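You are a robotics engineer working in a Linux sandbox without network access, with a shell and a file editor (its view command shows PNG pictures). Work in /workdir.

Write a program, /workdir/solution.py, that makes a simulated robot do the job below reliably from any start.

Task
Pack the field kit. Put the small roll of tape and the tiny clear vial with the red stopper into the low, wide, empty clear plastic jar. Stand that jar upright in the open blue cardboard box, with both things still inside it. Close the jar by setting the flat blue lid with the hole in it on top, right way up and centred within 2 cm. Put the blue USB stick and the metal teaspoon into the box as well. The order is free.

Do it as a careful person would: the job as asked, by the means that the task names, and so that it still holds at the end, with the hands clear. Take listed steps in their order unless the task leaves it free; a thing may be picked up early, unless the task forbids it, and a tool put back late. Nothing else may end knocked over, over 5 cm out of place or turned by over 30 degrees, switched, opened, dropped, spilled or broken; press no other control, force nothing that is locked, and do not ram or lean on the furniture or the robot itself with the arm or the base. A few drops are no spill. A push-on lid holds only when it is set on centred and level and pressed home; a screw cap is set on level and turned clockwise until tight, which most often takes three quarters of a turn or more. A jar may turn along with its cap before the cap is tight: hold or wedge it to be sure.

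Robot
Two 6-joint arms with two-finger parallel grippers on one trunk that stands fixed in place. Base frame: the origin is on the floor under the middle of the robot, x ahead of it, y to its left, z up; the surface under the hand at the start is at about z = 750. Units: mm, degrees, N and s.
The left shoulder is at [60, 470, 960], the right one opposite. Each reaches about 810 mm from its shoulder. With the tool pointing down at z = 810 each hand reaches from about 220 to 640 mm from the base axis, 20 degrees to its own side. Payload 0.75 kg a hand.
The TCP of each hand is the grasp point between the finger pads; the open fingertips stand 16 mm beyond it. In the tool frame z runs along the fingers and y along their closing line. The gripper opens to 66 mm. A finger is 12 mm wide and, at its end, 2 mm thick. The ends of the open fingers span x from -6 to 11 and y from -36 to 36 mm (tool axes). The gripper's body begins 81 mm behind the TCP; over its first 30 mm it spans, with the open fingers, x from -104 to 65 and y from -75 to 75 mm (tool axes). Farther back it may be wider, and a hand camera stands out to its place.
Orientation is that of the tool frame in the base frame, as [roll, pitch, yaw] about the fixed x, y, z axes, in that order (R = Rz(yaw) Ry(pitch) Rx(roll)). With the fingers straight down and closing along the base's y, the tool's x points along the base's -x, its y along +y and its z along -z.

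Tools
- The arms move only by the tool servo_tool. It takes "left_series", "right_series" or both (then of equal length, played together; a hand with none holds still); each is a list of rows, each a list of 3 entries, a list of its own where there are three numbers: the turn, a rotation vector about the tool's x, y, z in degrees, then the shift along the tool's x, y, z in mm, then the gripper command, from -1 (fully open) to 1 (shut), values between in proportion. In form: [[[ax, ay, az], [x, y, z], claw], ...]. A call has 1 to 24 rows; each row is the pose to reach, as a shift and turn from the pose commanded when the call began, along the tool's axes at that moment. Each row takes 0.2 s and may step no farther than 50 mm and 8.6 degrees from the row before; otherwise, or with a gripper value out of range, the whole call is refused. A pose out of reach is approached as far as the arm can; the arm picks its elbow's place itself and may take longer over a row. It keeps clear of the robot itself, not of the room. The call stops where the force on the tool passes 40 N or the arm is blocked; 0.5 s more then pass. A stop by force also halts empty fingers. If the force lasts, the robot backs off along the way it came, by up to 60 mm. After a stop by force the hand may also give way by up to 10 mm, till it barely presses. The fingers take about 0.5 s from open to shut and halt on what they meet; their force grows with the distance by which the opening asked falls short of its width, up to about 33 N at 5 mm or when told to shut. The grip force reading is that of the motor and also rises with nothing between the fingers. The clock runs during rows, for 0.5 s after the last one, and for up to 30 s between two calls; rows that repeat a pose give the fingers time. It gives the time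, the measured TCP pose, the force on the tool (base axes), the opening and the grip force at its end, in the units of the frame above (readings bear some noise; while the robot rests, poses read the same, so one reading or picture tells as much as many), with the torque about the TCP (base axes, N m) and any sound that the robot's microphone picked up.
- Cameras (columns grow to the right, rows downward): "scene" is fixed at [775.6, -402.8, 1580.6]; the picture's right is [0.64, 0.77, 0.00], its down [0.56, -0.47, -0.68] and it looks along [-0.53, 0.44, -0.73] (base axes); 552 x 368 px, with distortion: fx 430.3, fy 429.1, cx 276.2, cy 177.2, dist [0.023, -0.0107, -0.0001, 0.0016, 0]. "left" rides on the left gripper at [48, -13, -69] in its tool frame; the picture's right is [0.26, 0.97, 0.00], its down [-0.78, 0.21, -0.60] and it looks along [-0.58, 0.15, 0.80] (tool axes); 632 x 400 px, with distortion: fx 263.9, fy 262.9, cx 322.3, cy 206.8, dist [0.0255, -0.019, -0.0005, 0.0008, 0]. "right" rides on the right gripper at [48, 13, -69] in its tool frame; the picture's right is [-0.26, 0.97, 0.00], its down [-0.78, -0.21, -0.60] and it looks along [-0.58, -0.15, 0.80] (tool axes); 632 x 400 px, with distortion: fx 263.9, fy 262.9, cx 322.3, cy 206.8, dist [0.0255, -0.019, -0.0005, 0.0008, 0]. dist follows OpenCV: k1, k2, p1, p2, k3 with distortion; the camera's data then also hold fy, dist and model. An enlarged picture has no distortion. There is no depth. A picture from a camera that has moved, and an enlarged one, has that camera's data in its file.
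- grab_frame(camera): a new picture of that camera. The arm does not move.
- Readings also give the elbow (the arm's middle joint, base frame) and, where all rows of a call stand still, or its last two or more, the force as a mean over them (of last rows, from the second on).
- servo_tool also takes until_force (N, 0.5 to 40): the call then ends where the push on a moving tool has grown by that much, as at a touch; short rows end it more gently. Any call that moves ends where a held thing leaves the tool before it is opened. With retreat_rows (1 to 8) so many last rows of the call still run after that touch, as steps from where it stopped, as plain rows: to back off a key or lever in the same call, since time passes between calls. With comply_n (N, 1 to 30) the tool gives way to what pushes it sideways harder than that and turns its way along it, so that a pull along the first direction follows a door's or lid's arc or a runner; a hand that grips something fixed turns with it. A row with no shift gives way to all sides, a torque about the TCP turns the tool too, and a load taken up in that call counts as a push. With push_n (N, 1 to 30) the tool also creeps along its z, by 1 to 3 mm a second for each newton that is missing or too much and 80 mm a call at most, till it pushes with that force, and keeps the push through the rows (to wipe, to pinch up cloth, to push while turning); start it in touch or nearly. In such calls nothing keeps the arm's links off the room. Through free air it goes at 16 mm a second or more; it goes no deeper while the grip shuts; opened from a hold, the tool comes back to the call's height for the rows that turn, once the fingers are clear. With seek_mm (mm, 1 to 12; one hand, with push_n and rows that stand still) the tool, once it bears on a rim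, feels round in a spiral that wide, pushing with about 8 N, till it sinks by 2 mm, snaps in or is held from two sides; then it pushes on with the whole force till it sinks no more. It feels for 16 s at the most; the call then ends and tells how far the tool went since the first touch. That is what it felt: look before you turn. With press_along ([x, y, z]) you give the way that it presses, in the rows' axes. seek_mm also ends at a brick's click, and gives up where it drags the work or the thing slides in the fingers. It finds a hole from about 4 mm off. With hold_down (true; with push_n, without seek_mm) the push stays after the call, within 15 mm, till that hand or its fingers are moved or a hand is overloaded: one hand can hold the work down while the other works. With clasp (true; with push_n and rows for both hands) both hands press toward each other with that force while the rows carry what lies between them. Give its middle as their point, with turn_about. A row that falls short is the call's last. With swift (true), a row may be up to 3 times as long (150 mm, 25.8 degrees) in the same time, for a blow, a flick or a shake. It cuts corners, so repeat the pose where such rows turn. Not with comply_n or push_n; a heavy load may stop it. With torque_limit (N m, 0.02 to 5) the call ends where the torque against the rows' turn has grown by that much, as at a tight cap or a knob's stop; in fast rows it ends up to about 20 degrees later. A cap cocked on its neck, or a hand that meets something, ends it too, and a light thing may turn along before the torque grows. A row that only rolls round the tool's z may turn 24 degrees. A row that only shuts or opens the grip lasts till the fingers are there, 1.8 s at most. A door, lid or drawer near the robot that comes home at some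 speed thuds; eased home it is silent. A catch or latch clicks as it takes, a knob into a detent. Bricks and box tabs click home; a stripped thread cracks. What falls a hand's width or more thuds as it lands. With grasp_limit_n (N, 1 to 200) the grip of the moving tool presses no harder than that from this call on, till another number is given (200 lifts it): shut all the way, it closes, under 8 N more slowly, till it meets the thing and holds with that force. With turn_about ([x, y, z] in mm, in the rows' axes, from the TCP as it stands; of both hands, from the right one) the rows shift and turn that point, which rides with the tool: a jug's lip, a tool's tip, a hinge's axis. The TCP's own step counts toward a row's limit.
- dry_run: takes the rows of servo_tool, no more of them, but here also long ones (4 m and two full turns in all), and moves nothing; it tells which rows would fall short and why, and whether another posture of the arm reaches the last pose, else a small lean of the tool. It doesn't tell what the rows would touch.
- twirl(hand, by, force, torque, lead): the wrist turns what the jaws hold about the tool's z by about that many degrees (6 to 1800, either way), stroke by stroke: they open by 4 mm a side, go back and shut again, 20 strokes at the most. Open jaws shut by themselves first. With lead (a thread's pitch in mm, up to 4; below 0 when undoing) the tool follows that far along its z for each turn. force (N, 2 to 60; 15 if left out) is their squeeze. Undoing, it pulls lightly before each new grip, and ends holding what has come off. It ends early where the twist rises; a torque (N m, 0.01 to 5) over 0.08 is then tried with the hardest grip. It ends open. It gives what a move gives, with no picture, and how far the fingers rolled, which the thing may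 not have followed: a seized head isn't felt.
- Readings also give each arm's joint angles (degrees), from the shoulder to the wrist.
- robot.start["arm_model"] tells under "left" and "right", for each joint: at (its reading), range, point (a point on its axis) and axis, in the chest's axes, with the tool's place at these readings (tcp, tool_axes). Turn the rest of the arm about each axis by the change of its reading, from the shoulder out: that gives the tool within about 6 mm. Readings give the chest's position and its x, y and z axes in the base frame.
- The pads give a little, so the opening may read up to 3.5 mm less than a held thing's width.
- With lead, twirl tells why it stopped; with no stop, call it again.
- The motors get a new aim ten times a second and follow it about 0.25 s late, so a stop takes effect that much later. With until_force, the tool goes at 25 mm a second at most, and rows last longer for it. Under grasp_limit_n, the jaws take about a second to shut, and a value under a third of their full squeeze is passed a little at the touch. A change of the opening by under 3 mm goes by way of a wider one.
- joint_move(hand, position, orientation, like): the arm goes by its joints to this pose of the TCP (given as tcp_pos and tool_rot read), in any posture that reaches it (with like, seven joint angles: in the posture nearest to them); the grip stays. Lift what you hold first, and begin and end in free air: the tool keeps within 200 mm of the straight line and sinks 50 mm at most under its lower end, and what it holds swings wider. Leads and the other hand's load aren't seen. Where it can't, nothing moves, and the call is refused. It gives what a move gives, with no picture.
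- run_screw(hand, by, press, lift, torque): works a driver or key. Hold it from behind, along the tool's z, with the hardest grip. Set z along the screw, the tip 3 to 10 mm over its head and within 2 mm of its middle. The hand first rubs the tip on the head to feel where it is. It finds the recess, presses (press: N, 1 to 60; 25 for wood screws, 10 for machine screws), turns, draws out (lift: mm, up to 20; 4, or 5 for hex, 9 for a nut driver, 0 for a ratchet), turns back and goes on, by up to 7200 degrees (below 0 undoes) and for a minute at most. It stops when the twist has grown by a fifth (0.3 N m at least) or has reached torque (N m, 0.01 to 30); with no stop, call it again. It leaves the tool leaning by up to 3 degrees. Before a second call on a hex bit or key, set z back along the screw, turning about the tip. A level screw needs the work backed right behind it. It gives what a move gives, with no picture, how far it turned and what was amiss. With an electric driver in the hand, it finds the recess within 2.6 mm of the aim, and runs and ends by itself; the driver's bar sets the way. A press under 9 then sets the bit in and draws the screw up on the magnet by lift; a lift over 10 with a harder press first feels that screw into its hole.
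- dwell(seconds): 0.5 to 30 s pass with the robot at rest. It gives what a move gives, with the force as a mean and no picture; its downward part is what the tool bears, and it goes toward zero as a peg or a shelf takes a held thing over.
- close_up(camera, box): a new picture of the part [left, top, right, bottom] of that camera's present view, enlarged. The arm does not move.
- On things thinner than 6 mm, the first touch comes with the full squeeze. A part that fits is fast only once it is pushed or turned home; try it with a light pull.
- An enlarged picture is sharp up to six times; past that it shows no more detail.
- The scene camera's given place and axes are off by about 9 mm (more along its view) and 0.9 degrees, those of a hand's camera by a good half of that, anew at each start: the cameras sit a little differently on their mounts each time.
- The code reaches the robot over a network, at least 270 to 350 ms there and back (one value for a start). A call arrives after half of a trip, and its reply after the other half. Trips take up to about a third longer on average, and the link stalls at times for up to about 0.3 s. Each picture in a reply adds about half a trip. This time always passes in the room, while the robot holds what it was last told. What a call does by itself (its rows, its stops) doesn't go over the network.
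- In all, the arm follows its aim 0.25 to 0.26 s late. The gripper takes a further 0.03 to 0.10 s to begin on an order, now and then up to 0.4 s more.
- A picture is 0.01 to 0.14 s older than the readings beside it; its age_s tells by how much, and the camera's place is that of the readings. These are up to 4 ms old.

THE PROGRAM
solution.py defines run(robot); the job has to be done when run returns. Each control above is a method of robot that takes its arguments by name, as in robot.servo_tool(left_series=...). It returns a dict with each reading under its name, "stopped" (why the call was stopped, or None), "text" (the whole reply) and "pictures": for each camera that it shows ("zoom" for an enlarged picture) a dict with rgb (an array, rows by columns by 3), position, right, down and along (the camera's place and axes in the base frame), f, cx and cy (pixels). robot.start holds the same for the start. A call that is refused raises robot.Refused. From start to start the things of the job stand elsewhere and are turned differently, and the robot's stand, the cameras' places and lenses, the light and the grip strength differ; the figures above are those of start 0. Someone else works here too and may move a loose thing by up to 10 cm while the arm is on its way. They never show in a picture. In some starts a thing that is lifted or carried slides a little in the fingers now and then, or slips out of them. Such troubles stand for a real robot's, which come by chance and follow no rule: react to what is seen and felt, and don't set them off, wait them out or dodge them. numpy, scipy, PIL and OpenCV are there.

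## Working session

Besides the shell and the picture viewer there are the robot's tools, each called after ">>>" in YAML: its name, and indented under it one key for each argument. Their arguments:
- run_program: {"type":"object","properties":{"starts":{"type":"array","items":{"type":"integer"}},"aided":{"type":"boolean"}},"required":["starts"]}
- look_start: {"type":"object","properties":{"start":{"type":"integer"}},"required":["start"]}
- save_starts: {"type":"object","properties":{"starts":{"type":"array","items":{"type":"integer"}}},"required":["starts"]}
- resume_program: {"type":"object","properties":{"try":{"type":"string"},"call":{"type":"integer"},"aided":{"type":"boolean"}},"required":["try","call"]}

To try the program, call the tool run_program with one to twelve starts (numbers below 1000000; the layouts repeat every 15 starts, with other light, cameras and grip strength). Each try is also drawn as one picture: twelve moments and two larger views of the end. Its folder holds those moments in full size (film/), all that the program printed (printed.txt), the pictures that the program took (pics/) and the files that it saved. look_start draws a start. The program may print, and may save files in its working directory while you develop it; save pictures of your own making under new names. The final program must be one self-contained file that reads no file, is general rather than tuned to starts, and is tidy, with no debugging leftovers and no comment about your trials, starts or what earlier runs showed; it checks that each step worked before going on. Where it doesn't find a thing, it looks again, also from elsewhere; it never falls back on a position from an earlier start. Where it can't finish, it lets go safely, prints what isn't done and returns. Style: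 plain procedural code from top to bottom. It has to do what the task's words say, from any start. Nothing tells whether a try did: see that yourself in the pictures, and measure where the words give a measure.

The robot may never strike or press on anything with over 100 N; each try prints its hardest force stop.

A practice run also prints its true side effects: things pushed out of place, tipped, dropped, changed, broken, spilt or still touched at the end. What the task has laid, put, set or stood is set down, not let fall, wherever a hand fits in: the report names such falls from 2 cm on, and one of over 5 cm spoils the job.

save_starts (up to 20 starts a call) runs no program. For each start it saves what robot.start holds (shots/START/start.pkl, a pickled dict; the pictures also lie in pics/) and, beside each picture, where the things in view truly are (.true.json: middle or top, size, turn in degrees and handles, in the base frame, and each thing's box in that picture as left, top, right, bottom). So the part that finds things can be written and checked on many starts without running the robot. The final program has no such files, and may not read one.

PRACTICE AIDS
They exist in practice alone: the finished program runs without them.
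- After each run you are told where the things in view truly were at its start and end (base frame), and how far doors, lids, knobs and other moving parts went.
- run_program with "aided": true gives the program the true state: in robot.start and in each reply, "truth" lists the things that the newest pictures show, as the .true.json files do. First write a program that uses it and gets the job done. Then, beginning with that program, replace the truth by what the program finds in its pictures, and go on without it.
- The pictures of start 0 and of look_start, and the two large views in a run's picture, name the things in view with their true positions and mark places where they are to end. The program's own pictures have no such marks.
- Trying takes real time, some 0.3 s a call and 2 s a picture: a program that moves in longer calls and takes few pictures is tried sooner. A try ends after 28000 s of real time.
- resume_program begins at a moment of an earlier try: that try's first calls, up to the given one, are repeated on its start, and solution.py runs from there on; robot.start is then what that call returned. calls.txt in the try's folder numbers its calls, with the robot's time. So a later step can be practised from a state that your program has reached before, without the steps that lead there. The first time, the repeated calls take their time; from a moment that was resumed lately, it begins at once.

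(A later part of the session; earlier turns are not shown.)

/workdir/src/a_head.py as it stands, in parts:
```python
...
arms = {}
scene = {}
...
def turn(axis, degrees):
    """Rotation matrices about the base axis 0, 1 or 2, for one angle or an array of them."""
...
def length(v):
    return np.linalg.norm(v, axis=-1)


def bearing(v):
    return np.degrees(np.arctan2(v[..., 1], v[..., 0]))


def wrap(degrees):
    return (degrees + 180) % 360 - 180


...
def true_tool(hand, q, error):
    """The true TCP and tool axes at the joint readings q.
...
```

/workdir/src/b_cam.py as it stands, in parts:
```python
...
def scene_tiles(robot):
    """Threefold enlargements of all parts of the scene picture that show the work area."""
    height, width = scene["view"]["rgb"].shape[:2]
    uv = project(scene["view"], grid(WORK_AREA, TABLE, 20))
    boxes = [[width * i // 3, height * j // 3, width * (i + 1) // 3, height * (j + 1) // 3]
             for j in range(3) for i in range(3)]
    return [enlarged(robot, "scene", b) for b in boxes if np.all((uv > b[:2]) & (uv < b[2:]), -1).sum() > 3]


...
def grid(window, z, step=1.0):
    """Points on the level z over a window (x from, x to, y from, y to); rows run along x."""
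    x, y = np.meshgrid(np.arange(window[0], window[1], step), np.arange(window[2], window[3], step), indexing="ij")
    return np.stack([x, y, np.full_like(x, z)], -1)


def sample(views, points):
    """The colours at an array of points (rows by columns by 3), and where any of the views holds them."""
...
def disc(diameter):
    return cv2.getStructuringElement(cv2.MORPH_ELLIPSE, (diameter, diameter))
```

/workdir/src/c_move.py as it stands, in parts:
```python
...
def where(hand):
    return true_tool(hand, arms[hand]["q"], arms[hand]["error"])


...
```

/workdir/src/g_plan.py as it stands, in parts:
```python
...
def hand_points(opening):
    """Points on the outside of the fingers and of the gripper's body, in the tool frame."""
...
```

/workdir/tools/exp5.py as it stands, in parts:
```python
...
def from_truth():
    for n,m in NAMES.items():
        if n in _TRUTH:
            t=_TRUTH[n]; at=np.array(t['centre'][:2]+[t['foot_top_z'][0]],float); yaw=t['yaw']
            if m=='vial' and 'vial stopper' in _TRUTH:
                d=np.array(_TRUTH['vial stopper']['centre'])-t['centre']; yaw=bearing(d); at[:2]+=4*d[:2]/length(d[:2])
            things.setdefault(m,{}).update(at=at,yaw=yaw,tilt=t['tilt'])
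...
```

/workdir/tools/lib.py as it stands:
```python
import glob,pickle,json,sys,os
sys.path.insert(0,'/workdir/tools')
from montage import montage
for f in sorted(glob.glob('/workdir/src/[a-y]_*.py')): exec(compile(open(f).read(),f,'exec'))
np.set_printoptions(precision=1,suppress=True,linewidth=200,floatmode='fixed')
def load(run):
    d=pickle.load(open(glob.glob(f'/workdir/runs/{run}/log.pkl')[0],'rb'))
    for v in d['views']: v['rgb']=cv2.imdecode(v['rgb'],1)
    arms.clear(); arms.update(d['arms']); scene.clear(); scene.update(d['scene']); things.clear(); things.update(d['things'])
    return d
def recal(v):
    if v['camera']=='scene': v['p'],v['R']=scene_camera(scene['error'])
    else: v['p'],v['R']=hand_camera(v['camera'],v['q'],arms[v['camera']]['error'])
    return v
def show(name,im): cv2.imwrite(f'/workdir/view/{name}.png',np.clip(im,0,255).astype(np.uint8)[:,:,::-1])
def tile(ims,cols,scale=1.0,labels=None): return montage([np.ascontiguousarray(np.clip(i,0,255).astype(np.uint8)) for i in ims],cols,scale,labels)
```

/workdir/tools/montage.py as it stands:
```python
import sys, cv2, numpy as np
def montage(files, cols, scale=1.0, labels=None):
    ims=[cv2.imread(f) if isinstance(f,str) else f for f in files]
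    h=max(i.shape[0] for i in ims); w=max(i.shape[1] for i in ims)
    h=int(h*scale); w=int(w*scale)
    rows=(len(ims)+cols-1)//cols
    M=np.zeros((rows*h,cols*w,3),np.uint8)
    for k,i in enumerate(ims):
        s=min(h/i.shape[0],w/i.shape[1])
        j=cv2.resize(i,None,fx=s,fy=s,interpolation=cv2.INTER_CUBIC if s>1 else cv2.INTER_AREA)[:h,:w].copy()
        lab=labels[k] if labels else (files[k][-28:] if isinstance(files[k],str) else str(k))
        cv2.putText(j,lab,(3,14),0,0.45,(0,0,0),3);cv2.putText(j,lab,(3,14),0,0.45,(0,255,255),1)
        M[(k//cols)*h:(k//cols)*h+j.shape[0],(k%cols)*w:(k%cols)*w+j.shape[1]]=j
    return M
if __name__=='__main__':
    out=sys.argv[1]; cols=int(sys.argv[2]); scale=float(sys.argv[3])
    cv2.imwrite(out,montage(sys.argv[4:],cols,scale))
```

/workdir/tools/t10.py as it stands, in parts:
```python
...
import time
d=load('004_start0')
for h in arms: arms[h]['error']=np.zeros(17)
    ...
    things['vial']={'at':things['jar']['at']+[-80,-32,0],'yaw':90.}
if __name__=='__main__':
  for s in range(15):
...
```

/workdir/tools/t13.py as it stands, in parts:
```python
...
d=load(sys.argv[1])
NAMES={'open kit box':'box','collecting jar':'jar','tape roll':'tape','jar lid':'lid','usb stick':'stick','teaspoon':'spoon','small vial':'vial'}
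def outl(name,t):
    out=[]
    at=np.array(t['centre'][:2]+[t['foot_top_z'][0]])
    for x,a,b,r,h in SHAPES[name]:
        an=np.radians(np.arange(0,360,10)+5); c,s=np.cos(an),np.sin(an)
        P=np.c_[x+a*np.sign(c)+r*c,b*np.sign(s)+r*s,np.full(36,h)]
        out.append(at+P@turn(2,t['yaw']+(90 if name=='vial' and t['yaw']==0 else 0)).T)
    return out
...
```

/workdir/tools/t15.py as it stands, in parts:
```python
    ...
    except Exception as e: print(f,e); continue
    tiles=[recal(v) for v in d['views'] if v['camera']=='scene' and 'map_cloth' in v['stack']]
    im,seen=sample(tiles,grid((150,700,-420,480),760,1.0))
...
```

View /workdir/view/a.png

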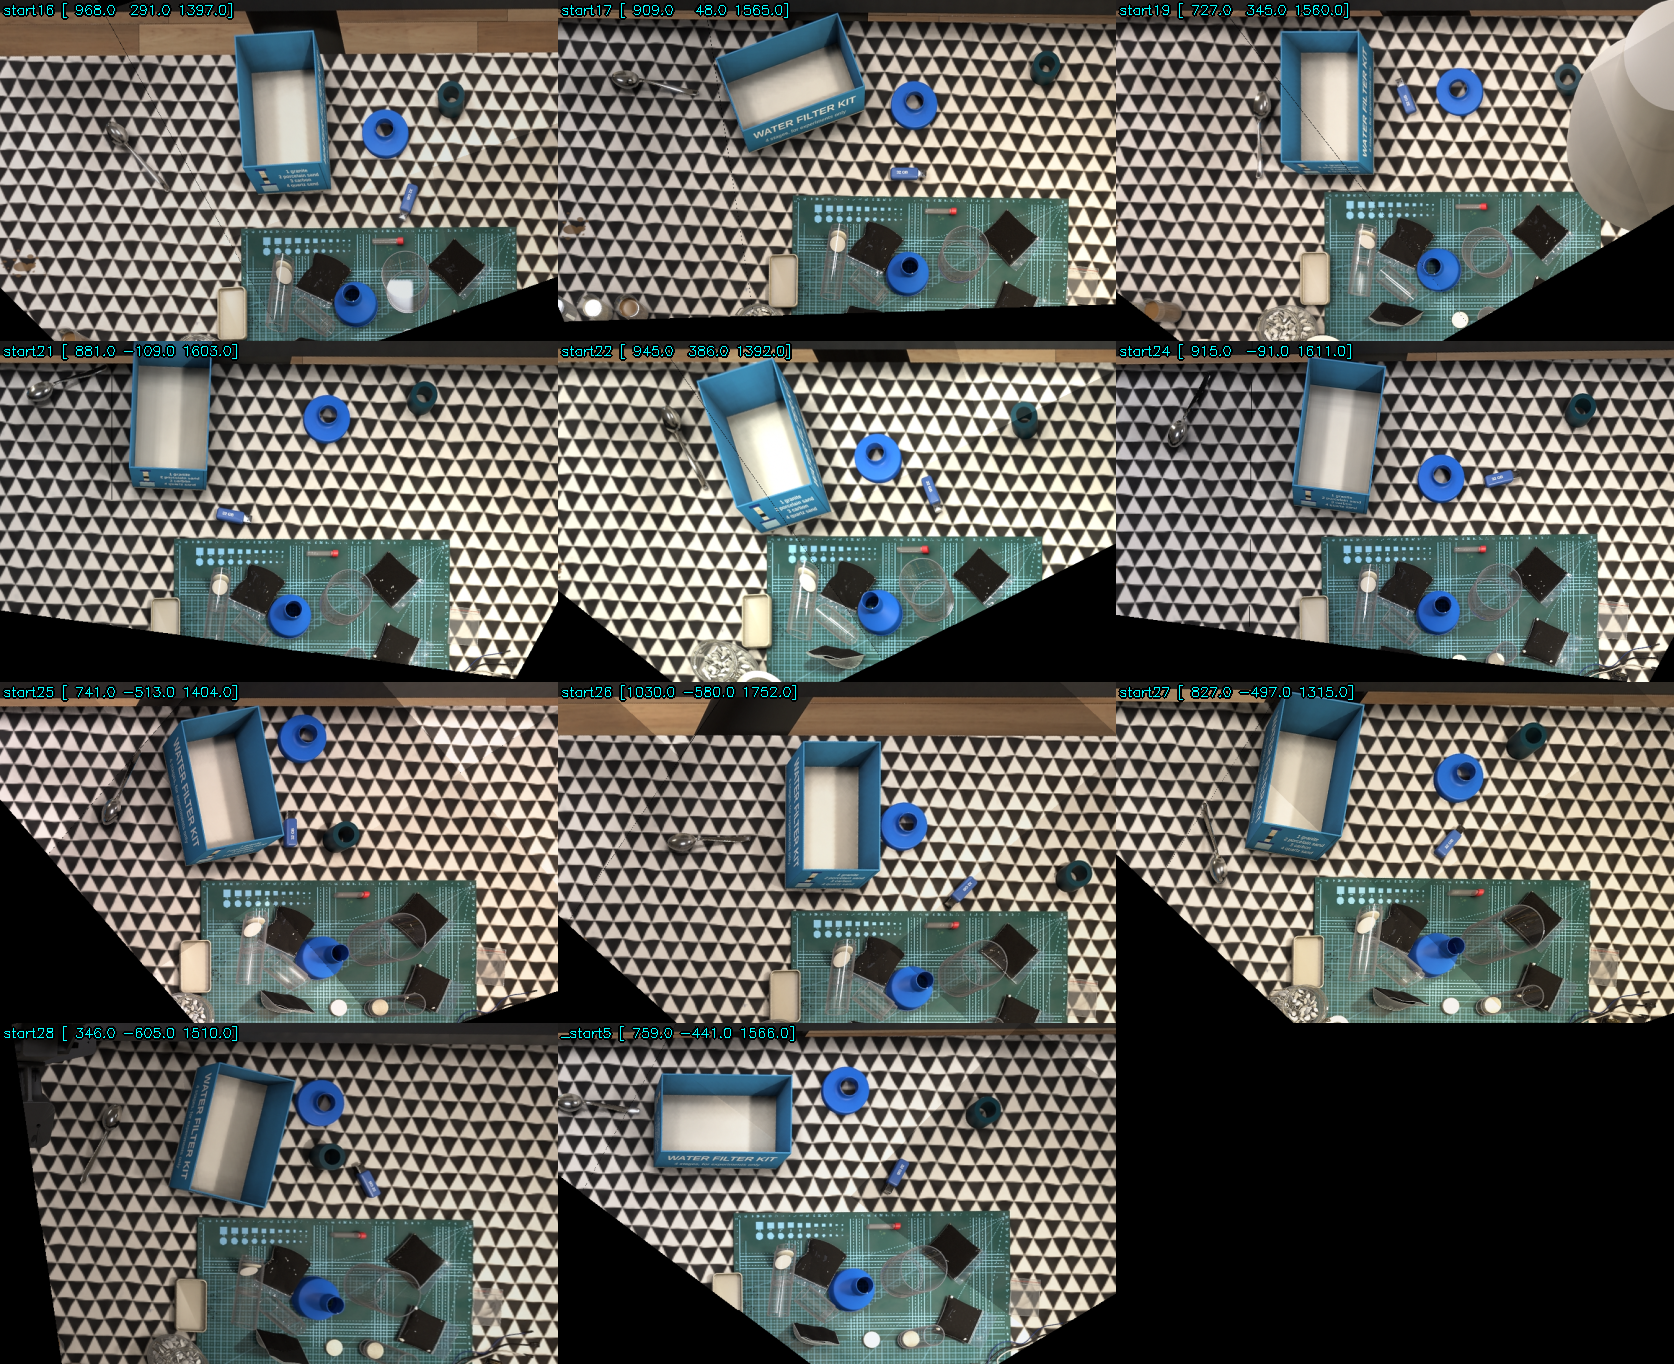

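```bash
cd /workdir; python3 - <<'E'
s=open('src/b_cam.py').read()
s=s.replace('''    boxes = [[width * i // 3, height * j // 3, width * (i + 1) // 3, height * (j + 1) // 3]
             for j in range(3) for i in range(3)]
''','''    boxes = [[(width - 6) * i / 3, (height - 4) * j / 3, (width - 6) * (i + 1) / 3 + 6, (height - 4) * (j + 1) / 3 + 4]
             for j in range(3) for i in range(3)]
''')
open('src/b_cam.py','w').write(s)
E
cat > src/f_find.py <<'E'
# ---------------------------------------------------------------- finding things in the pictures

# Hue, its tolerance, and the least saturation.
COLOURS = {"box": (203, 9, 0.4), "lid": (222, 10, 0.4), "stick": (226, 13, 0.3), "tape": (188, 18, 0.22),
           "vial": (357, 16, 0.42), "mat": (172, 22, 0.15)}


def whitened(view):
    """A view with the cloth's white at one and with no value where the hand's own fingers are."""
    rgb = view["rgb"].astype(np.float32) / scene["casts"][view["camera"]]
    rgb /= np.percentile(rgb.mean(2), 92)
    if view["camera"] != "scene":
        p, R = true_tool(view["camera"], view["q"], arms[view["camera"]]["error"])
        points = hand_points(view["width"])
        for side in (1, -1):
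            rays = (p + points[(points[:, 1] * side >= 0) & (points[:, 2] > -54)] @ R.T - view["p"]) @ view["R"]
            uv = (rays / np.maximum(rays[:, 2:], 5)) @ view["K"][:2].T
            cv2.fillConvexPoly(rgb, cv2.convexHull(uv.astype(np.int32)), [np.nan] * 3)
    return dict(view, rgb=rgb)


def colour_cast(picture):
    pixels = picture["rgb"].reshape(-1, 3).astype(np.float32)
    white = np.median(pixels[pixels.min(1) > np.percentile(pixels.min(1), 85)], 0)
    return white / white.mean()


def top_view(views, window, z):
    rgb, seen = sample(views, grid(window, z))
    seen &= ~np.isnan(rgb[..., 0])
    return np.nan_to_num(rgb) * seen[..., None], seen


def colour_map(views, window, levels, name):
    """From 0 to 1, how far all levels show a thing's colour; no value where one of them is hidden."""
    hue, tolerance, least = COLOURS[name]
    layers = []
    for z in levels:
        rgb, seen = top_view(views, window, z)
        h, s, v = cv2.split(cv2.cvtColor(cv2.GaussianBlur(rgb, (0, 0), 0.6), cv2.COLOR_RGB2HSV))
        likeness = np.clip(2 - np.abs(wrap(h - hue)) / tolerance, 0, 1) * np.clip((s * v / (v + 0.03) / least - 0.6) * 2, 0, 1)
        layers.append(np.where(seen, likeness, np.nan))
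    return np.min(layers, 0)


def edge_map(views, window, z):
    """Edges as complex numbers: their clearness, at twice the angle of their normal."""
    rgb, seen = top_view(views, window, z)
    tone = cv2.GaussianBlur(np.log(rgb + 0.15), (0, 0), 0.5)
    slope = cv2.Sobel(tone, cv2.CV_32F, 0, 1, scale=0.125) + 1j * cv2.Sobel(tone, cv2.CV_32F, 1, 0, scale=0.125)
    square, energy = (slope ** 2).mean(2), (np.abs(slope) ** 2).mean(2)
    scale = 0.75 * cv2.GaussianBlur(energy, (0, 0), 0.7) + 0.25 * cv2.GaussianBlur(energy, (0, 0), 2.5) + 0.015 ** 2
    square = cv2.GaussianBlur(square.real, (0, 0), 0.7) + 1j * cv2.GaussianBlur(square.imag, (0, 0), 0.7)
    return np.where(cv2.erode(seen.astype(np.uint8), disc(5)), square / scale, np.nan)


def metal_map(views, window, z):
    """From 0 to 1, where there is neither the white of the cloth or the box's floor nor a black triangle."""
    rgb, seen = top_view(views, window, z)
    grey = cv2.GaussianBlur(rgb.mean(2), (0, 0), 0.6)
    white = cv2.blur(cv2.morphologyEx(grey, cv2.MORPH_CLOSE, np.ones((35, 35), np.uint8)), (15, 15))
    tone = grey / np.maximum(white, 0.1)
    return np.where(seen, np.clip((0.85 - tone) * 5, 0, 1), np.nan)


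def outline(middle, half_length, half_width, radius):
    """Points along a rounded rectangle, as complex numbers, and their outward normals."""
    points, normals = [], []
    for k in range(4):
        way, (reach, half) = 1j ** k, (half_width, half_length) if k % 2 else (half_length, half_width)
        along = np.arange(-half + 1, half, 2)
        arc = np.exp(0.5j * np.pi * (np.arange(int(radius)) + 0.5) / max(int(radius), 1))
        points += [way * (reach + radius + 1j * along), way * (reach + 1j * half + radius * arc)]
        normals += [np.full(len(along), way), way * arc]
    return middle + np.concatenate(points), np.concatenate(normals)


def edge_cue(edges, shape, weight):
    points, normals = outline(*shape)
    return edges, points, weight * normals ** 2 / len(points)


def area_cue(likeness, shape, inward, outward, weight):
    """Likeness is wanted at these distances inside of the outline, and not wanted at those outside."""
    points, normals = outline(*shape)
    offsets = np.array([-d for d in inward] + list(outward))
    shares = np.array([1 / len(inward)] * len(inward) + [-1 / max(len(outward), 1)] * len(outward))
    return likeness, (points + offsets[:, None] * normals).ravel(), np.repeat(weight * shares / len(points), len(points))


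def cues(name, views, window, floor):
    """What tells a thing that stands on the level floor: maps, points in its own frame, and their weights."""
    def edges(height):
        return edge_map(views, window, floor + height)

    def colour(*heights):
        return colour_map(views, window, floor + np.array(heights), name)

    if name == "box":
        return [edge_cue(edges(52), (0, 99, 59, 0), 0.4), area_cue(colour(2, 50), (0, 100, 60, 0), [1], [2, 5], 0.6)]
    if name == "jar":
        return [edge_cue(edges(50), (0, 0, 0, 35.5), 0.6), edge_cue(edges(2), (0, 0, 0, 34), 0.4)]
    if name == "lid":
        blue = colour(2, 6)
        return [edge_cue(edges(6), (0, 0, 0, 38), 0.2), edge_cue(edges(15), (0, 0, 0, 15), 0.2),
                area_cue(blue, (0, 0, 0, 38), [1, 2], [1, 3], 0.4), area_cue(blue, (0, 0, 0, 28), [0], [-24], 0.2)]
    if name == "tape":
        top = edges(18)
        return [edge_cue(top, (0, 0, 0, 21.5), 0.35), edge_cue(top, (0, 0, 0, 12.5), 0.25),
                area_cue(colour(17), (0, 0, 0, 21.5), [2, 4.5, 7], [], 0.2),
                area_cue(colour(2, 17), (0, 0, 0, 21.5), [2], [2, 5], 0.2)]
    if name == "stick":
        top = edges(7)
        return [area_cue(colour(3, 8), (-6, 20, 6, 3), [1, 2.5], [1.5, 4], 0.7), edge_cue(top, (23, 6, 6, 0), 0.3)]
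    if name == "vial":
        return [area_cue(colour(4.5), (21, 1, 1.5, 3), [1, 2.5], [3, 6], 0.5), edge_cue(edges(4.5), (-4, 17, 0, 4), 0.5)]
    middle = edges(7)
    metal = metal_map(views, window, floor + 7)
    return [edge_cue(middle, (47, 8, 0, 14.5), 0.25), edge_cue(middle, (-22, 44, 0, 3.5), 0.25),
            area_cue(metal, (47, 8, 0, 14.5), [2, 5], [4], 0.2), area_cue(metal, (-22, 44, 0, 3.5), [2], [3], 0.3)]


def as_planes(image):
    return np.nan_to_num(np.dstack([image.real, image.imag]).astype(np.float32))


def rough_matches(marks, yaws, count):
    """The best few poses (place in the maps as a complex number, turn) on a grid of 2 mm."""
    halves = [cv2.GaussianBlur(as_planes(image), (0, 0), 0.8)[::2, ::2] for image, _, _ in marks]
    size = int(max(np.abs(points).max() for _, points, _ in marks) / 2) + 1
    best, best_yaw = np.full(halves[0].shape[:2], -9.0), np.zeros(halves[0].shape[:2])
    for yaw in yaws:
        spin, total = np.exp(1j * np.radians(yaw)), 0
        for half, (_, points, weights) in zip(halves, marks):
            kernel = np.zeros((2 * size + 1, 2 * size + 1), complex)
            cells = np.round(points * spin / 2) + size * (1 + 1j)
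            np.add.at(kernel, (cells.real.astype(int), cells.imag.astype(int)),
                      weights * spin ** 2 if np.iscomplexobj(weights) else weights)
            for plane, part in enumerate((kernel.real, kernel.imag)[:1 + np.iscomplexobj(weights)]):
                total = total + cv2.filter2D(half[..., plane], -1, part, borderType=cv2.BORDER_CONSTANT)
        best_yaw[total > best] = yaw
        best = np.maximum(best, total)
    rows, columns = np.nonzero(best == cv2.dilate(best, disc(7)))
    order = np.argsort(-best[rows, columns])[:count]
    return [(2 * (rows[k] + 1j * columns[k]), best_yaw[rows[k], columns[k]]) for k in order]


def match_scores(marks, places, yaws):
    """The score of each pose, and the share of its marks that is in view."""
    spins = np.exp(1j * np.radians(yaws))[:, None]
    total, in_view = 0, []
    for image, points, weights in marks:
        at = (places[:, None] + points * spins).astype(np.complex64)
        values = cv2.remap(np.dstack([image.real, image.imag]).astype(np.float32), at.imag, at.real, cv2.INTER_LINEAR,
                           borderValue=[np.nan] * 2) @ [1, 1j]
        turned = weights * spins ** 2 if np.iscomplexobj(weights) else weights
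        total = total + np.nansum((values * np.conj(turned)).real, 1)
        in_view.append(1 - np.isnan(values).mean(1))
    return total, np.mean(in_view, 0)


def fine_match(marks, place, yaw, yaw_step):
    moves = np.stack(np.meshgrid(*[[0, -1, 1]] * 3), -1).reshape(-1, 3)
    for step in (1.5, 1, 1, 0.5, 0.5, 0.25):
        places, yaws = place + step * (moves[:, 0] + 1j * moves[:, 1]), yaw + step * yaw_step / 3 * moves[:, 2]
        scores, in_view = match_scores(marks, places, yaws)
        k = np.argmax(scores)
        place, yaw = places[k], yaws[k]
    return scores[k] / max(in_view[k], 0.6), place, yaw


def matches(name, views, window, floor):
    """The poses at which a thing best fits the views within a window, the best one first."""
    marks = cues(name, views, window, floor)
    yaw_step = {"box": 3, "spoon": 4, "stick": 10, "vial": 8}.get(name, 360)
    found = []
    for place, yaw in rough_matches(marks, np.arange(0, 180 if name == "box" else 360, yaw_step), 8):
        score, place, yaw = fine_match(marks, place, yaw, yaw_step % 360)
        found.append({"score": score, "at": np.array([window[0] + place.real, window[2] + place.imag, floor]), "yaw": yaw})
    return sorted(found, key=lambda match: -match["score"])


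E
cat > tools/bench.py <<'E'
from lib import *
import time
NAMES={'box':'open kit box','jar':'collecting jar','tape':'tape roll','lid':'jar lid','stick':'usb stick','spoon':'teaspoon','vial':'small vial'}
def true_pose(truth,name):
    t=truth.get(NAMES[name])
    if name=='vial' and not t and 'vial stopper' in truth:
        return np.array(truth['vial stopper']['centre'])-[0,21,5],90.
    if not t: return None
    at=np.array(t['centre'][:2]+[t['foot_top_z'][0]],float); yaw=t['yaw']
    if name=='vial':
        yaw=90.
        if 'vial stopper' in truth and truth['vial stopper']['at']==t['at']: yaw=bearing(np.array(truth['vial stopper']['centre'])-t['centre'])
        at[:2]+=4*np.array([np.cos(np.radians(yaw)),np.sin(np.radians(yaw))])
    if name=='spoon': at[2]=round(t['centre'][2]-7)
    return at,yaw
def prep(run):
    d=load(run)
    if 'casts' not in scene:
        scene['casts']={}
        for c in ('scene','left','right'):
            vs=[v for v in d['views'] if v['camera']==c]
            scene['casts'][c]=colour_cast(scene['view'] if c=='scene' else vs[0])
    for v in d['views']:
        recal(v)
        if v['camera']!='scene': v.setdefault('width',v['tools'][v['camera']][1])
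    return d
def first_truth(d):
    T={}
    for v in d['views'][::-1]:
        if 'tag' not in v and not ({'put','look'}&set(v['stack'])) and v['n']<30: T.update(v['truth'])
    return T
def report(name,ms,tp,tol=22):
    good=[m for m in ms if length((m['at']-tp[0])[:2])<tol]; bad=[m for m in ms if length((m['at']-tp[0])[:2])>=tol]
    s='%s '%name
    if good:
        g=good[0]; dy=wrap(g['yaw']-tp[1]) if name in('stick','spoon','vial') else (wrap(2*(g['yaw']-tp[1]))/2 if name=='box' else 0)
        s+='%.2f(%.0f,%.0f%s)'%(g['score'],*(g['at']-tp[0])[:2],',%.0f'%dy if dy else '')
    else: s+='MISS'
    s+='/%.2f'%(bad[0]['score'] if bad else 0)
    if bad and (not good or bad[0]['score']>good[0]['score']): s+='!!'
    return s
RUNS=sorted(f.split('/')[-1] for f in glob.glob('../runs/00[456]_*') if '004_start0' not in f)
if __name__=='__main__':
    names=sys.argv[1].split(',') if len(sys.argv)>1 else list(NAMES)
    for run in RUNS:
        d=prep(run); T=first_truth(d); t0=time.time()
        tiles=[whitened(v) for v in d['views'] if v['camera']=='scene' and 'map_cloth' in v['stack']]
        out=[]
        for name in names:
            tp=true_pose(T,name)
            if tp: out.append(report(name,matches(name,tiles,(120,760,-500,520),tp[0][2]),tp))
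        print(run[4:],' '.join(out),'%.0fs'%(time.time()-t0),flush=True)
E
cd tools && python3 bench.py
```

```text
start3 box 0.91(-4,-4,-1)/0.51 jar 0.66(-1,-4)/0.55 tape 0.81(-1,-2)/0.46 lid 0.86(-2,-2)/0.28 stick 0.82(-1,-3,-1)/0.41 spoon MISS/0.49!! vial 0.82(-2,-2,1)/0.55 33s
start0 box 0.94(-4,0,-0)/0.54 jar 0.52(-1,-2)/0.54!! tape 0.88(-2,0)/0.46 lid 0.92(-2,-1)/0.35 stick 0.79(-2,-0,0)/0.34 spoon MISS/0.49!! vial 0.96(-2,1)/0.55 33s
start5 box 0.92(-6,5,0)/0.43 jar 0.55(-8,6)/0.54 tape 0.80(-9,4)/0.43 lid 0.93(-7,3)/0.36 stick 0.80(-9,5,1)/0.39 spoon MISS/0.53!! vial 0.95(-8,7,1)/0.60 33s
start16 box 0.93(3,3,1)/0.55 jar 0.69(3,4)/0.48 tape 0.84(2,3)/0.49 lid 0.94(3,4)/0.32 stick 0.72(2,4,-0)/0.37 spoon MISS/0.43!! vial 0.94(2,4)/0.59 37s
start17 box 0.94(0,-1,-1)/0.54 jar 0.60(5,-5)/0.59 tape 0.84(6,-1)/0.45 lid 0.95(4,-2)/0.36 stick 0.81(4,-3,-1)/0.39 spoon 0.51(-6,-3,5)/0.52!! vial 0.95(4,-3)/0.56 32s
start19 box 0.90(-3,0)/0.57 jar 0.66(-2,2)/0.57 tape 0.81(-3,1)/0.47 lid 0.94(-2,2)/0.42 stick 0.85(-2,2,-0)/0.37 spoon MISS/0.47!! vial 0.93(-3,1)/0.60 38s
start21 box 0.92(5,0,-0)/0.59 jar 0.60(7,-2)/0.56 tape 0.84(8,-0)/0.47 lid 0.93(8,-0)/0.37 stick 0.82(6,-1,0)/0.38 spoon MISS/0.48!! vial 0.95(6,-0)/0.52 31s
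start22 box 0.93(-2,-0,0)/0.52 jar 0.69(0,1)/0.53 tape 0.81(0,1)/0.46 lid 0.91(0,1)/0.32 stick 0.69(0,1,-0)/0.37 spoon MISS/0.47!! vial 0.90(-1,0,1)/0.56 32s
start24 box 0.93(1,-1,1)/0.58 jar 0.62(0,1)/0.53 tape 0.84(-2,-2)/0.44 lid 0.95(1,-1)/0.35 stick 0.80(-0,-2,1)/0.37 spoon MISS/0.53!! vial 0.94(-1,1,1)/0.55 31s
start25 box 0.94(7,-1)/0.54 jar 0.66(8,-2)/0.45 tape 0.86(8,-2)/0.45 lid 0.86(8,-3)/0.29 stick 0.76(9,-2,-2)/0.40 spoon MISS/0.46!! vial 0.96(7,2,1)/0.56 34s
start26 box 0.95(5,1)/0.58 jar 0.55(7,-1)/0.60!! tape 0.78(7,-1)/0.43 lid 0.90(7,-0)/0.29 stick 0.74(6,0,-0)/0.41 spoon MISS/0.54!! vial 0.94(6,2)/0.48 33s
start27 box 0.93(-2,-2,-1)/0.54 jar 0.64(4,-6)/0.44 tape 0.85(4,-2)/0.43 lid 0.81(4,-3)/0.27 stick 0.82(4,-4,-1)/0.38 spoon MISS/0.50!! vial 0.93(2,-1,1)/0.62 36s
start28 box 0.92(5,-5,-0)/0.54 jar 0.60(7,-8)/0.54 tape 0.88(7,-6)/0.48 lid 0.89(7,-6)/0.31 stick 0.70(9,-6,0)/0.39 spoon 0.46(2,-5,-2)/0.54!! vial 0.96(7,-4,-1)/0.59 32s
```

```bash
cd /workdir/tools; cat > t16.py <<'E'
from bench import *
ims=[];labs=[]
for run in RUNS:
    d=prep(run); T=first_truth(d)
    tiles=[whitened(v) for v in d['views'] if v['camera']=='scene' and 'map_cloth' in v['stack']]
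    at,yaw=true_pose(T,'spoon')
    lid=true_pose(T,'lid')[0]; m=matches('lid',tiles,(lid[0]-60,lid[0]+60,lid[1]-60,lid[1]+60),750)[0]; at=at+m['at']-lid
    pts=grid((-30,30,-90,90),7,0.33)[...,[1,0,2]]@turn(2,yaw).T+at
    im,seen=sample(tiles,pts); ims.append(np.nan_to_num(im)*220); labs.append(run[4:]+' %s'%((scene['view']['p']-at)@turn(2,yaw)).round())
for run in ('005_start0','005_start5'):
    d=prep(run); T=first_truth(d)
    for v in d['views']:
        if v.get('tag',(0,0))[:2] in(('spoon','hover'),('spoon','left')):
            at,yaw=true_pose(v['truth'],'spoon'); at=at+([-2,0,0] if run[-1]=='0' else [-6,3,0])
            pts=grid((-30,30,-90,90),7,0.33)[...,[1,0,2]]@turn(2,yaw).T+at
            im,seen=sample([whitened(v)],pts); ims.append(np.nan_to_num(im)*220); labs.append(v['camera']+' %s'%((v['p']-at)@turn(2,yaw)).round())
show('a',tile(ims,3,1,labs))
E
python3 t16.py
```

```text
(no output)
```

View /workdir/view/a.png

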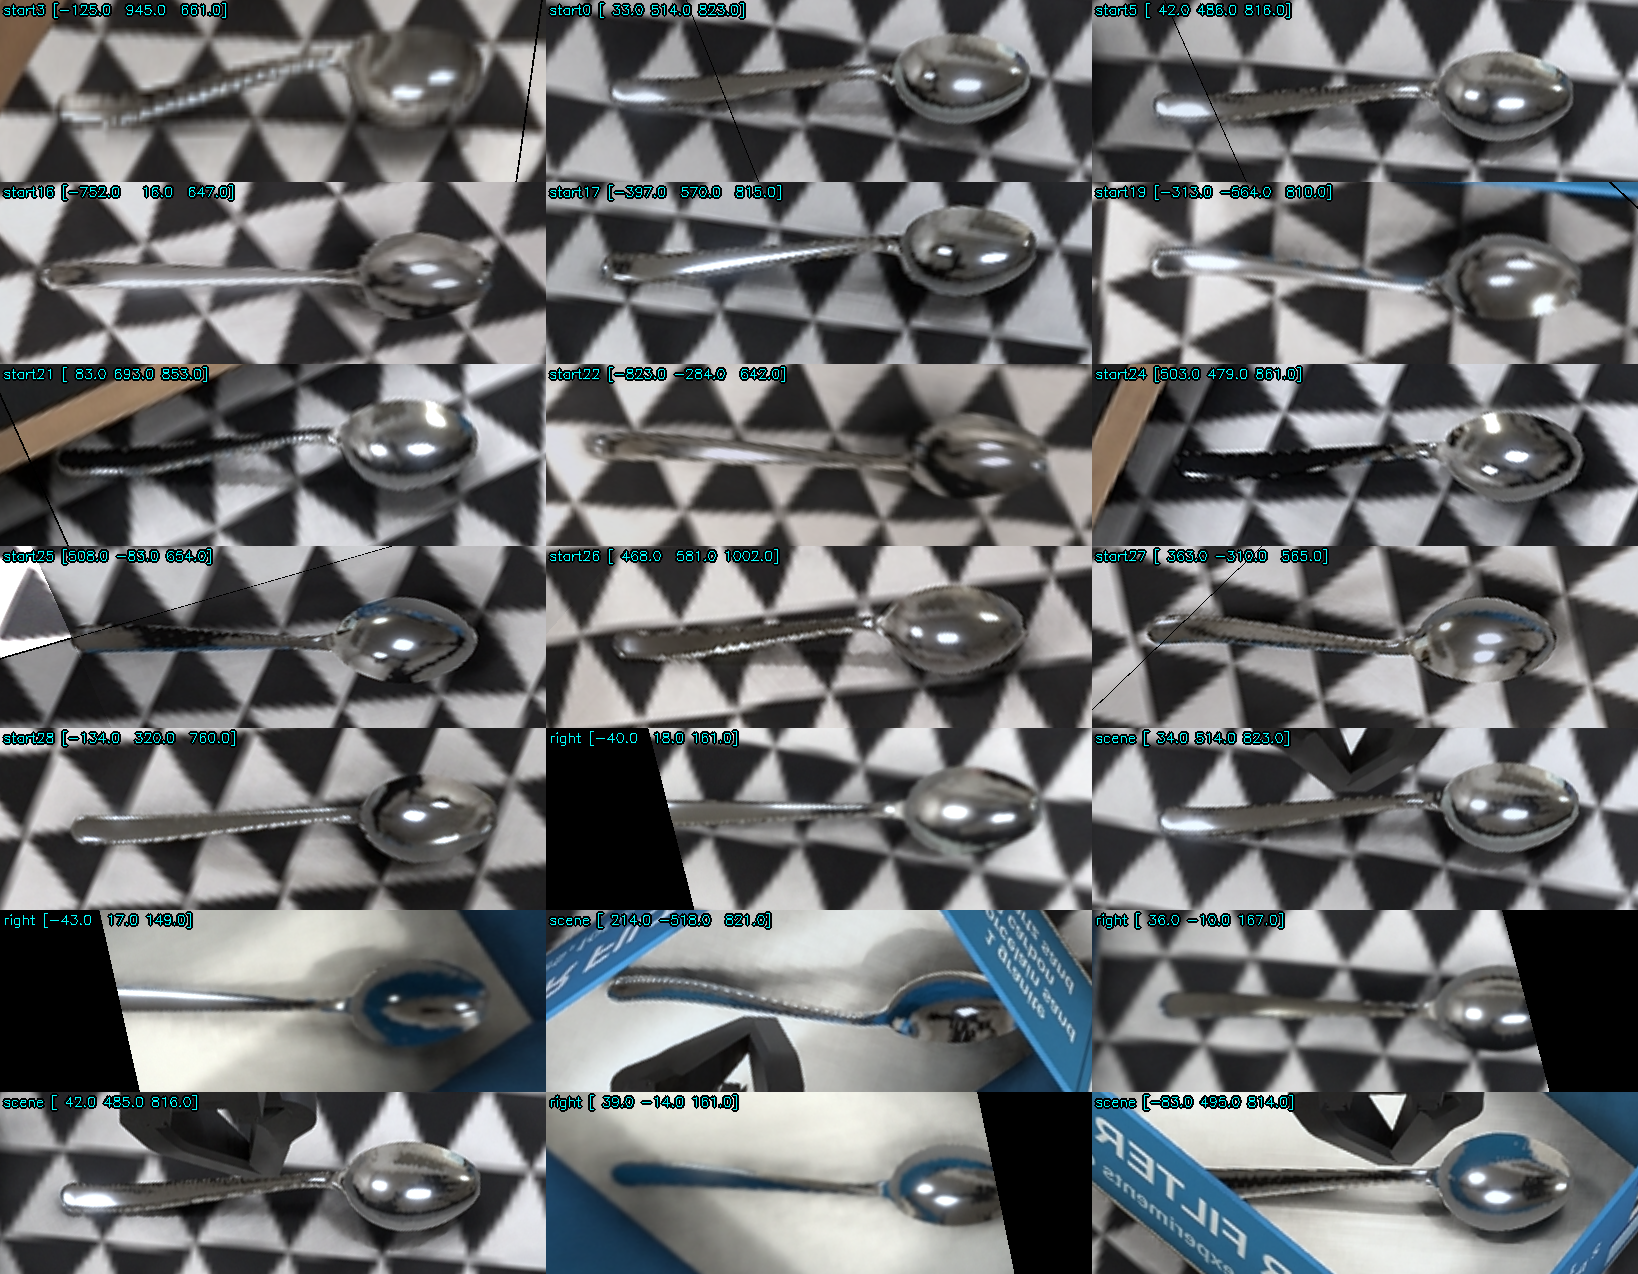

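```bash
cd /workdir/tools; cat > t17.py <<'E'
from bench import *
ims=[];labs=[]
def crop(views,at,z,lab):
    im,seen=sample(views,grid((at[0]-50,at[0]+50,at[1]-50,at[1]+50),z,0.36)); im=np.clip(np.nan_to_num(im)*220,0,255).astype(np.uint8).copy()
    for a in range(0,360,30): cv2.circle(im,(int(139+35.5/.36*np.cos(np.radians(a))),int(139+35.5/.36*np.sin(np.radians(a)))),1,(255,0,0),-1)
    ims.append(im); labs.append(lab)
for run in ['005_start0','006_start17','006_start26','006_start28']:
    d=prep(run); T=first_truth(d)
    tiles=[whitened(v) for v in d['views'] if v['camera']=='scene' and 'map_cloth' in v['stack']]
    at,yaw=true_pose(T,'jar')
    ms=matches('jar',tiles,(120,760,-500,520),753)
    g=[m for m in ms if length(m['at']-at)<20][0]; b=[m for m in ms if length(m['at']-at)>20]
    crop(tiles,g['at'],803,'%.2f top'%g['score']); crop(tiles,g['at'],755,'base')
    for m in b[:2]: crop(tiles,m['at'],803,'%.2f %s'%(m['score'],m['at'][:2].round())); crop(tiles,m['at'],755,'base')
d=prep('005_start0')
for v in d['views']:
    if v.get('tag',(0,0))[:2] in(('jar','hover'),('jar','left'),('vial','left')) and v['camera']!='scene':
        at=true_pose(v['truth'],'jar')[0]; w=[whitened(v)]
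        g=matches('jar',w,(at[0]-60,at[0]+60,at[1]-60,at[1]+60),at[2])[0]
        crop(w,g['at'],at[2]+50,'%.2f %s'%(g['score'],g['at']-at)); crop(w,g['at'],at[2]+2,'base')
show('a',tile(ims,6,1,labs))
E
python3 t17.py
```

```text
(no output)
```

View /workdir/view/a.png

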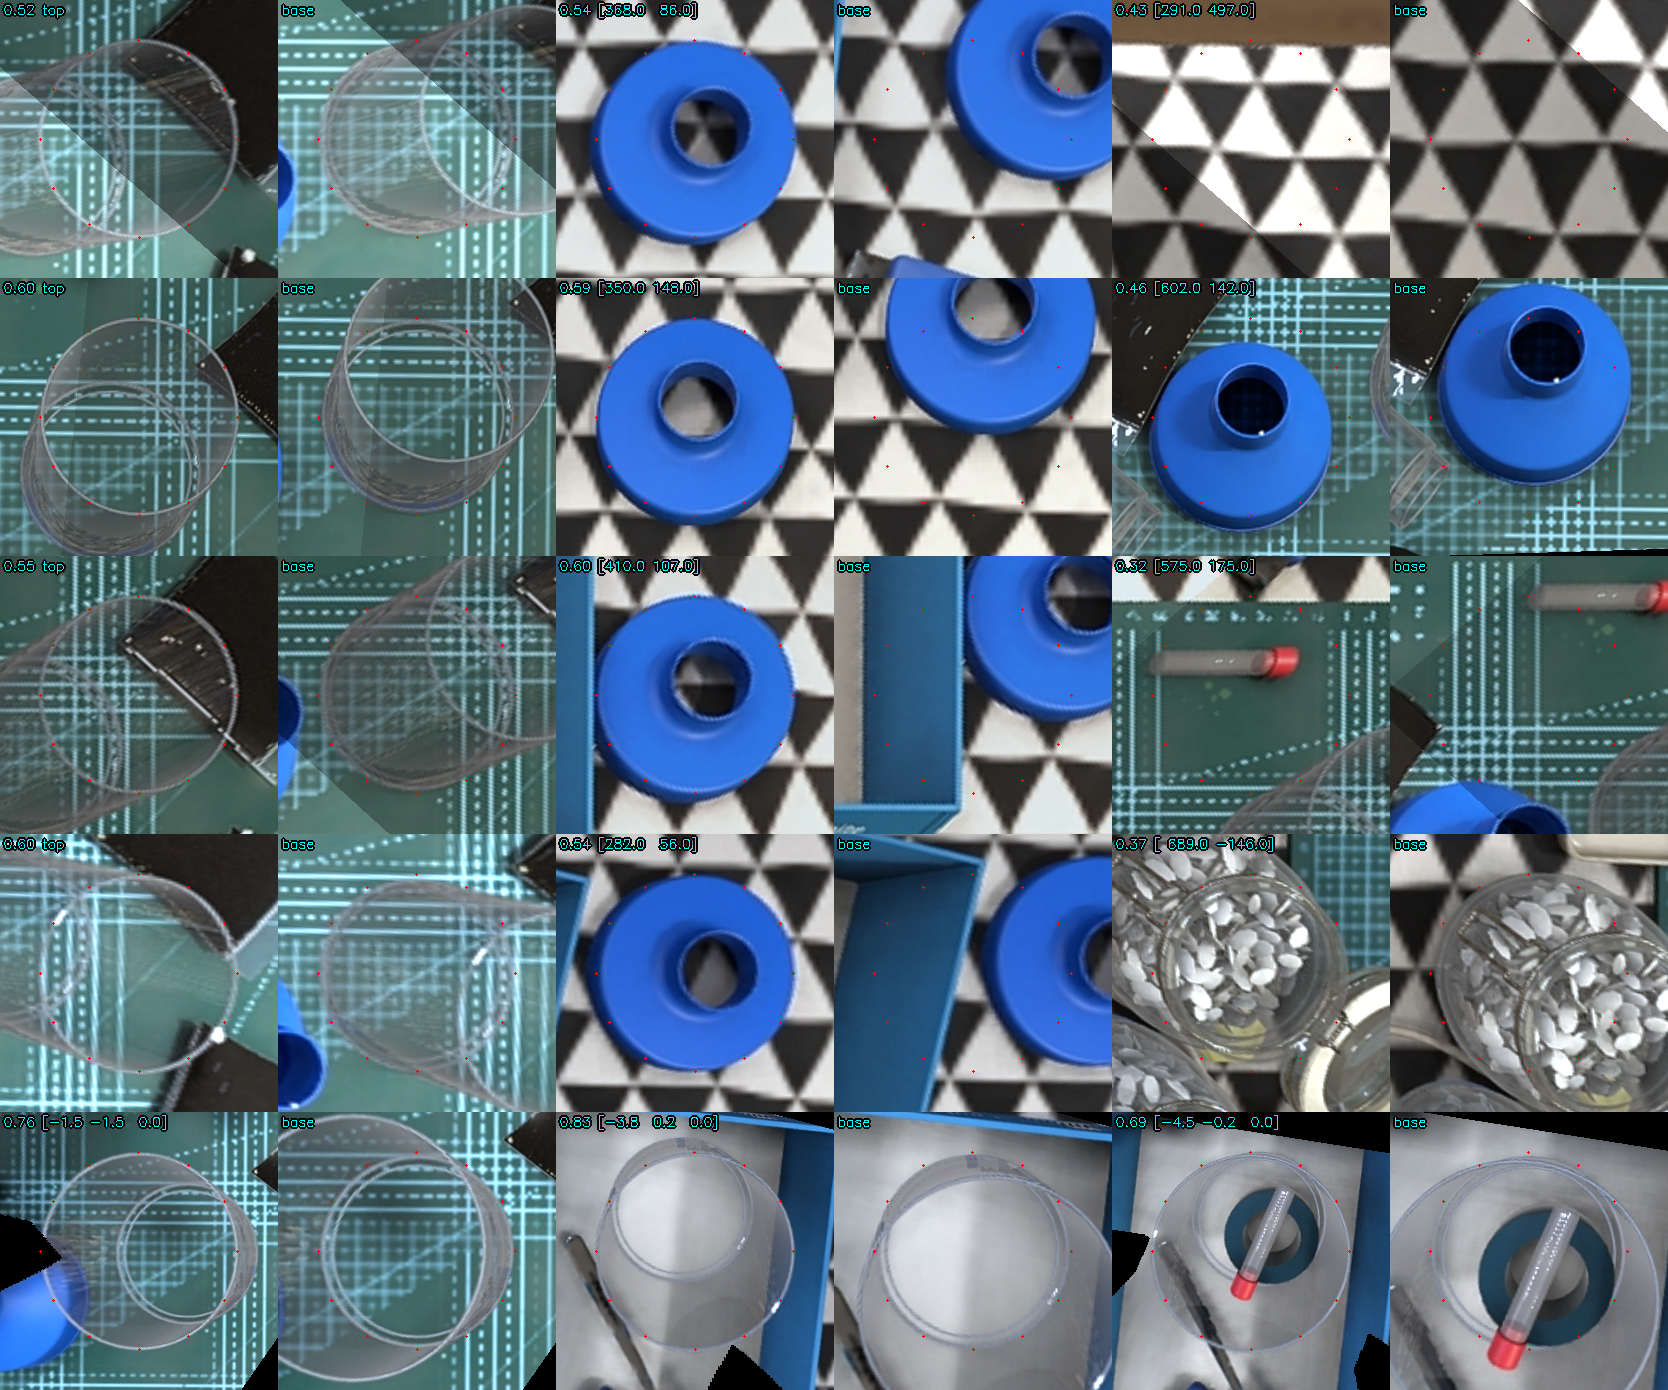

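```bash
cd /workdir; python3 - <<'E'
s=open('src/f_find.py').read()
a=s.index('def metal_map'); b=s.index('def outline')
s=s[:a]+'''def oddness_map(views, window, z):
    """From 0 to 1, where the brightness is unlike that one step of the cloth's pattern away, on all sides."""
    rgb, seen = top_view(views, (window[0] - 32, window[1] + 32, window[2] - 32, window[3] + 32), z)
    grey = cv2.GaussianBlur(rgb.mean(2), (0, 0), 0.6)
    white = cv2.blur(cv2.morphologyEx(grey, cv2.MORPH_CLOSE, np.ones((35, 35), np.uint8)), (15, 15))
    tone = np.where(seen, grey / np.maximum(white, 0.1), 0.6).astype(np.float32)
    usual = np.median([np.roll(tone, (way * x, way * y), (0, 1)) for x, y in CLOTH_STEPS for way in (1, -1)], 0)
    odd = np.maximum(tone - cv2.dilate(usual, disc(5)), cv2.erode(usual, disc(5)) - tone)
    return np.where(seen, np.clip((odd - 0.04) * 8, 0, 1), np.nan)[32:-32, 32:-32]


'''+s[b:]
s=s.replace('''           "vial": (357, 16, 0.42), "mat": (172, 22, 0.15)}
''','''           "vial": (357, 16, 0.42), "mat": (172, 22, 0.15)}
CLOTH_STEPS = (0, 31), (29, 16), (29, -16)
''')
s=s.replace('''    tone = cv2.GaussianBlur(np.log(rgb + 0.15), (0, 0), 0.5)
''','''    tone = cv2.GaussianBlur(np.log(rgb + 0.15), (0, 0), 0.5)
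    tone = CH * tone - (CH - 1) * tone.mean(2, keepdims=True)
''').replace("CLOTH_STEPS =","CH=3\nCLOTH_STEPS =")
a=s.index('    middle = edges(7)'); b=s.index('def as_planes')
s=s[:a]+'''    marks = []
    for height, shape in (3, (-50, 16, 0, 4.5)), (7, (-18, 16, 0, 3.5)), (11, (10, 12, 0, 2.5)), (10, (47.5, 8.5, 0, 14)):
        odd, bowl = oddness_map(views, window, floor + height), shape[3] > 10
        marks += [edge_cue(edges(height), shape, 0.2 if bowl else 0.1),
                  area_cue(odd, shape, [2, 6] if bowl else [2], [5, 9], 0.35 if bowl else 0.15)]
    return marks


'''+s[b:]
s=s.replace('''        return [edge_cue(edges(50), (0, 0, 0, 35.5), 0.6), edge_cue(edges(2), (0, 0, 0, 34), 0.4)]''',
'''        return [edge_cue(edges(50), (0, 0, 0, 35.5), 0.6), edge_cue(edges(2), (0, 0, 0, 33), 0.4),
                area_cue(colour_map(views, window, [floor + 50], "lid"), (0, 0, 0, 35.5), [5], [], -0.3)]''')
s=s.replace('''        arc = np.exp(0.5j * np.pi * (np.arange(int(radius)) + 0.5) / max(int(radius), 1))
''','''        count = int(radius) if half_length < 10 or half_width else 0
        arc = np.exp(0.5j * np.pi * (np.arange(count) + 0.5) / max(count, 1))
''')
open('src/f_find.py','w').write(s)
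E
cd tools && python3 bench.py jar,spoon,tape; sed -i 's/^CH=3/CH=1/' ../src/f_find.py;  python3 bench.py jar,spoon,tape
```

```text
start3 jar 0.63(-1,-4)/0.38 spoon MISS/0.72!! tape 0.86(-2,-2)/0.46 31s
start0 jar 0.56(-1,-2)/0.46 spoon MISS/0.67!! tape 0.94(-2,-0)/0.47 29s
start5 jar 0.59(-8,6)/0.36 spoon 0.64(-4,4,-1)/0.70!! tape 0.90(-9,4)/0.47 27s
start16 jar 0.70(3,4)/0.34 spoon 0.71(11,9,0)/0.70 tape 0.90(2,3)/0.48 32s
start17 jar 0.66(5,-5)/0.35 spoon MISS/0.77!! tape 0.93(6,-1)/0.45 29s
start19 jar 0.73(-2,2)/0.40 spoon MISS/0.80!! tape 0.85(-3,1)/0.48 32s
start21 jar 0.66(7,-2)/0.41 spoon MISS/0.66!! tape 0.91(8,-0)/0.48 25s
start22 jar 0.73(1,1)/0.38 spoon 0.71(-1,1)/0.70 tape 0.89(0,1)/0.47 27s
start24 jar 0.65(0,1)/0.37 spoon MISS/0.72!! tape 0.93(-2,-2)/0.46 30s
start25 jar 0.65(7,-2)/0.32 spoon 0.73(8,-2)/0.70 tape 0.92(8,-2)/0.46 28s
start26 jar 0.57(7,-1)/0.35 spoon MISS/0.70!! tape 0.84(7,-2)/0.47 31s
start27 jar 0.64(4,-6)/0.34 spoon 0.72(-5,-6,-1)/0.82!! tape 0.91(4,-2)/0.43 35s
start28 jar 0.61(6,-10)/0.39 spoon 0.60(4,-6,-1)/0.73!! tape 0.92(7,-6)/0.47 28s
start3 jar 0.56(-1,-3)/0.37 spoon MISS/0.69!! tape 0.81(-1,-2)/0.46 26s
start0 jar 0.48(-0,-3)/0.44 spoon MISS/0.66!! tape 0.88(-2,0)/0.46 31s
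start5 jar 0.51(-7,6)/0.35 spoon 0.64(-3,4,-1)/0.69!! tape 0.80(-9,4)/0.43 28s
start16 jar 0.64(3,4)/0.49 spoon 0.71(11,9,0)/0.68 tape 0.84(2,3)/0.49 29s
start17 jar 0.57(6,-5)/0.34 spoon MISS/0.79!! tape 0.84(6,-1)/0.45 31s
start19 jar 0.61(-1,2)/0.41 spoon MISS/0.80!! tape 0.81(-3,1)/0.47 30s
Still running in the background as job /tmp/bash_jobs.1000/7adffd94f25c (pid 2252).
```

```bash
cd /workdir/tools; sleep 100; sed -i 's/^CH=1/CH=3/' ../src/f_find.py; cat > t18.py <<'E'
from bench import *
ims=[]
for run in ['006_start19','006_start24']:
    d=prep(run); T=first_truth(d)
    tiles=[whitened(v) for v in d['views'] if v['camera']=='scene' and 'map_cloth' in v['stack']]
    W=(120,760,-500,300)
    im=np.clip(top_view(tiles,W,757)[0]*220,0,255).astype(np.uint8).copy()
    for m in matches('spoon',tiles,W,750):
        a=m['at']-[W[0],W[2],0]; e=70*turn(2,m['yaw'])[:,0]
        cv2.line(im,(int(a[1]-e[1]),int(a[0]-e[0])),(int(a[1]+e[1]),int(a[0]+e[0])),(255,0,0),1); cv2.putText(im,'%.2f'%m['score'],(int(a[1]+e[1]),int(a[0]+e[0])),0,.5,(255,0,0),2)
    ims+=[im,np.repeat(np.nan_to_num(oddness_map(tiles,W,757))[...,None]*255,3,2)]
show('a',tile(ims,2,1))
E
python3 t18.py
```

```text
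(no output)
```

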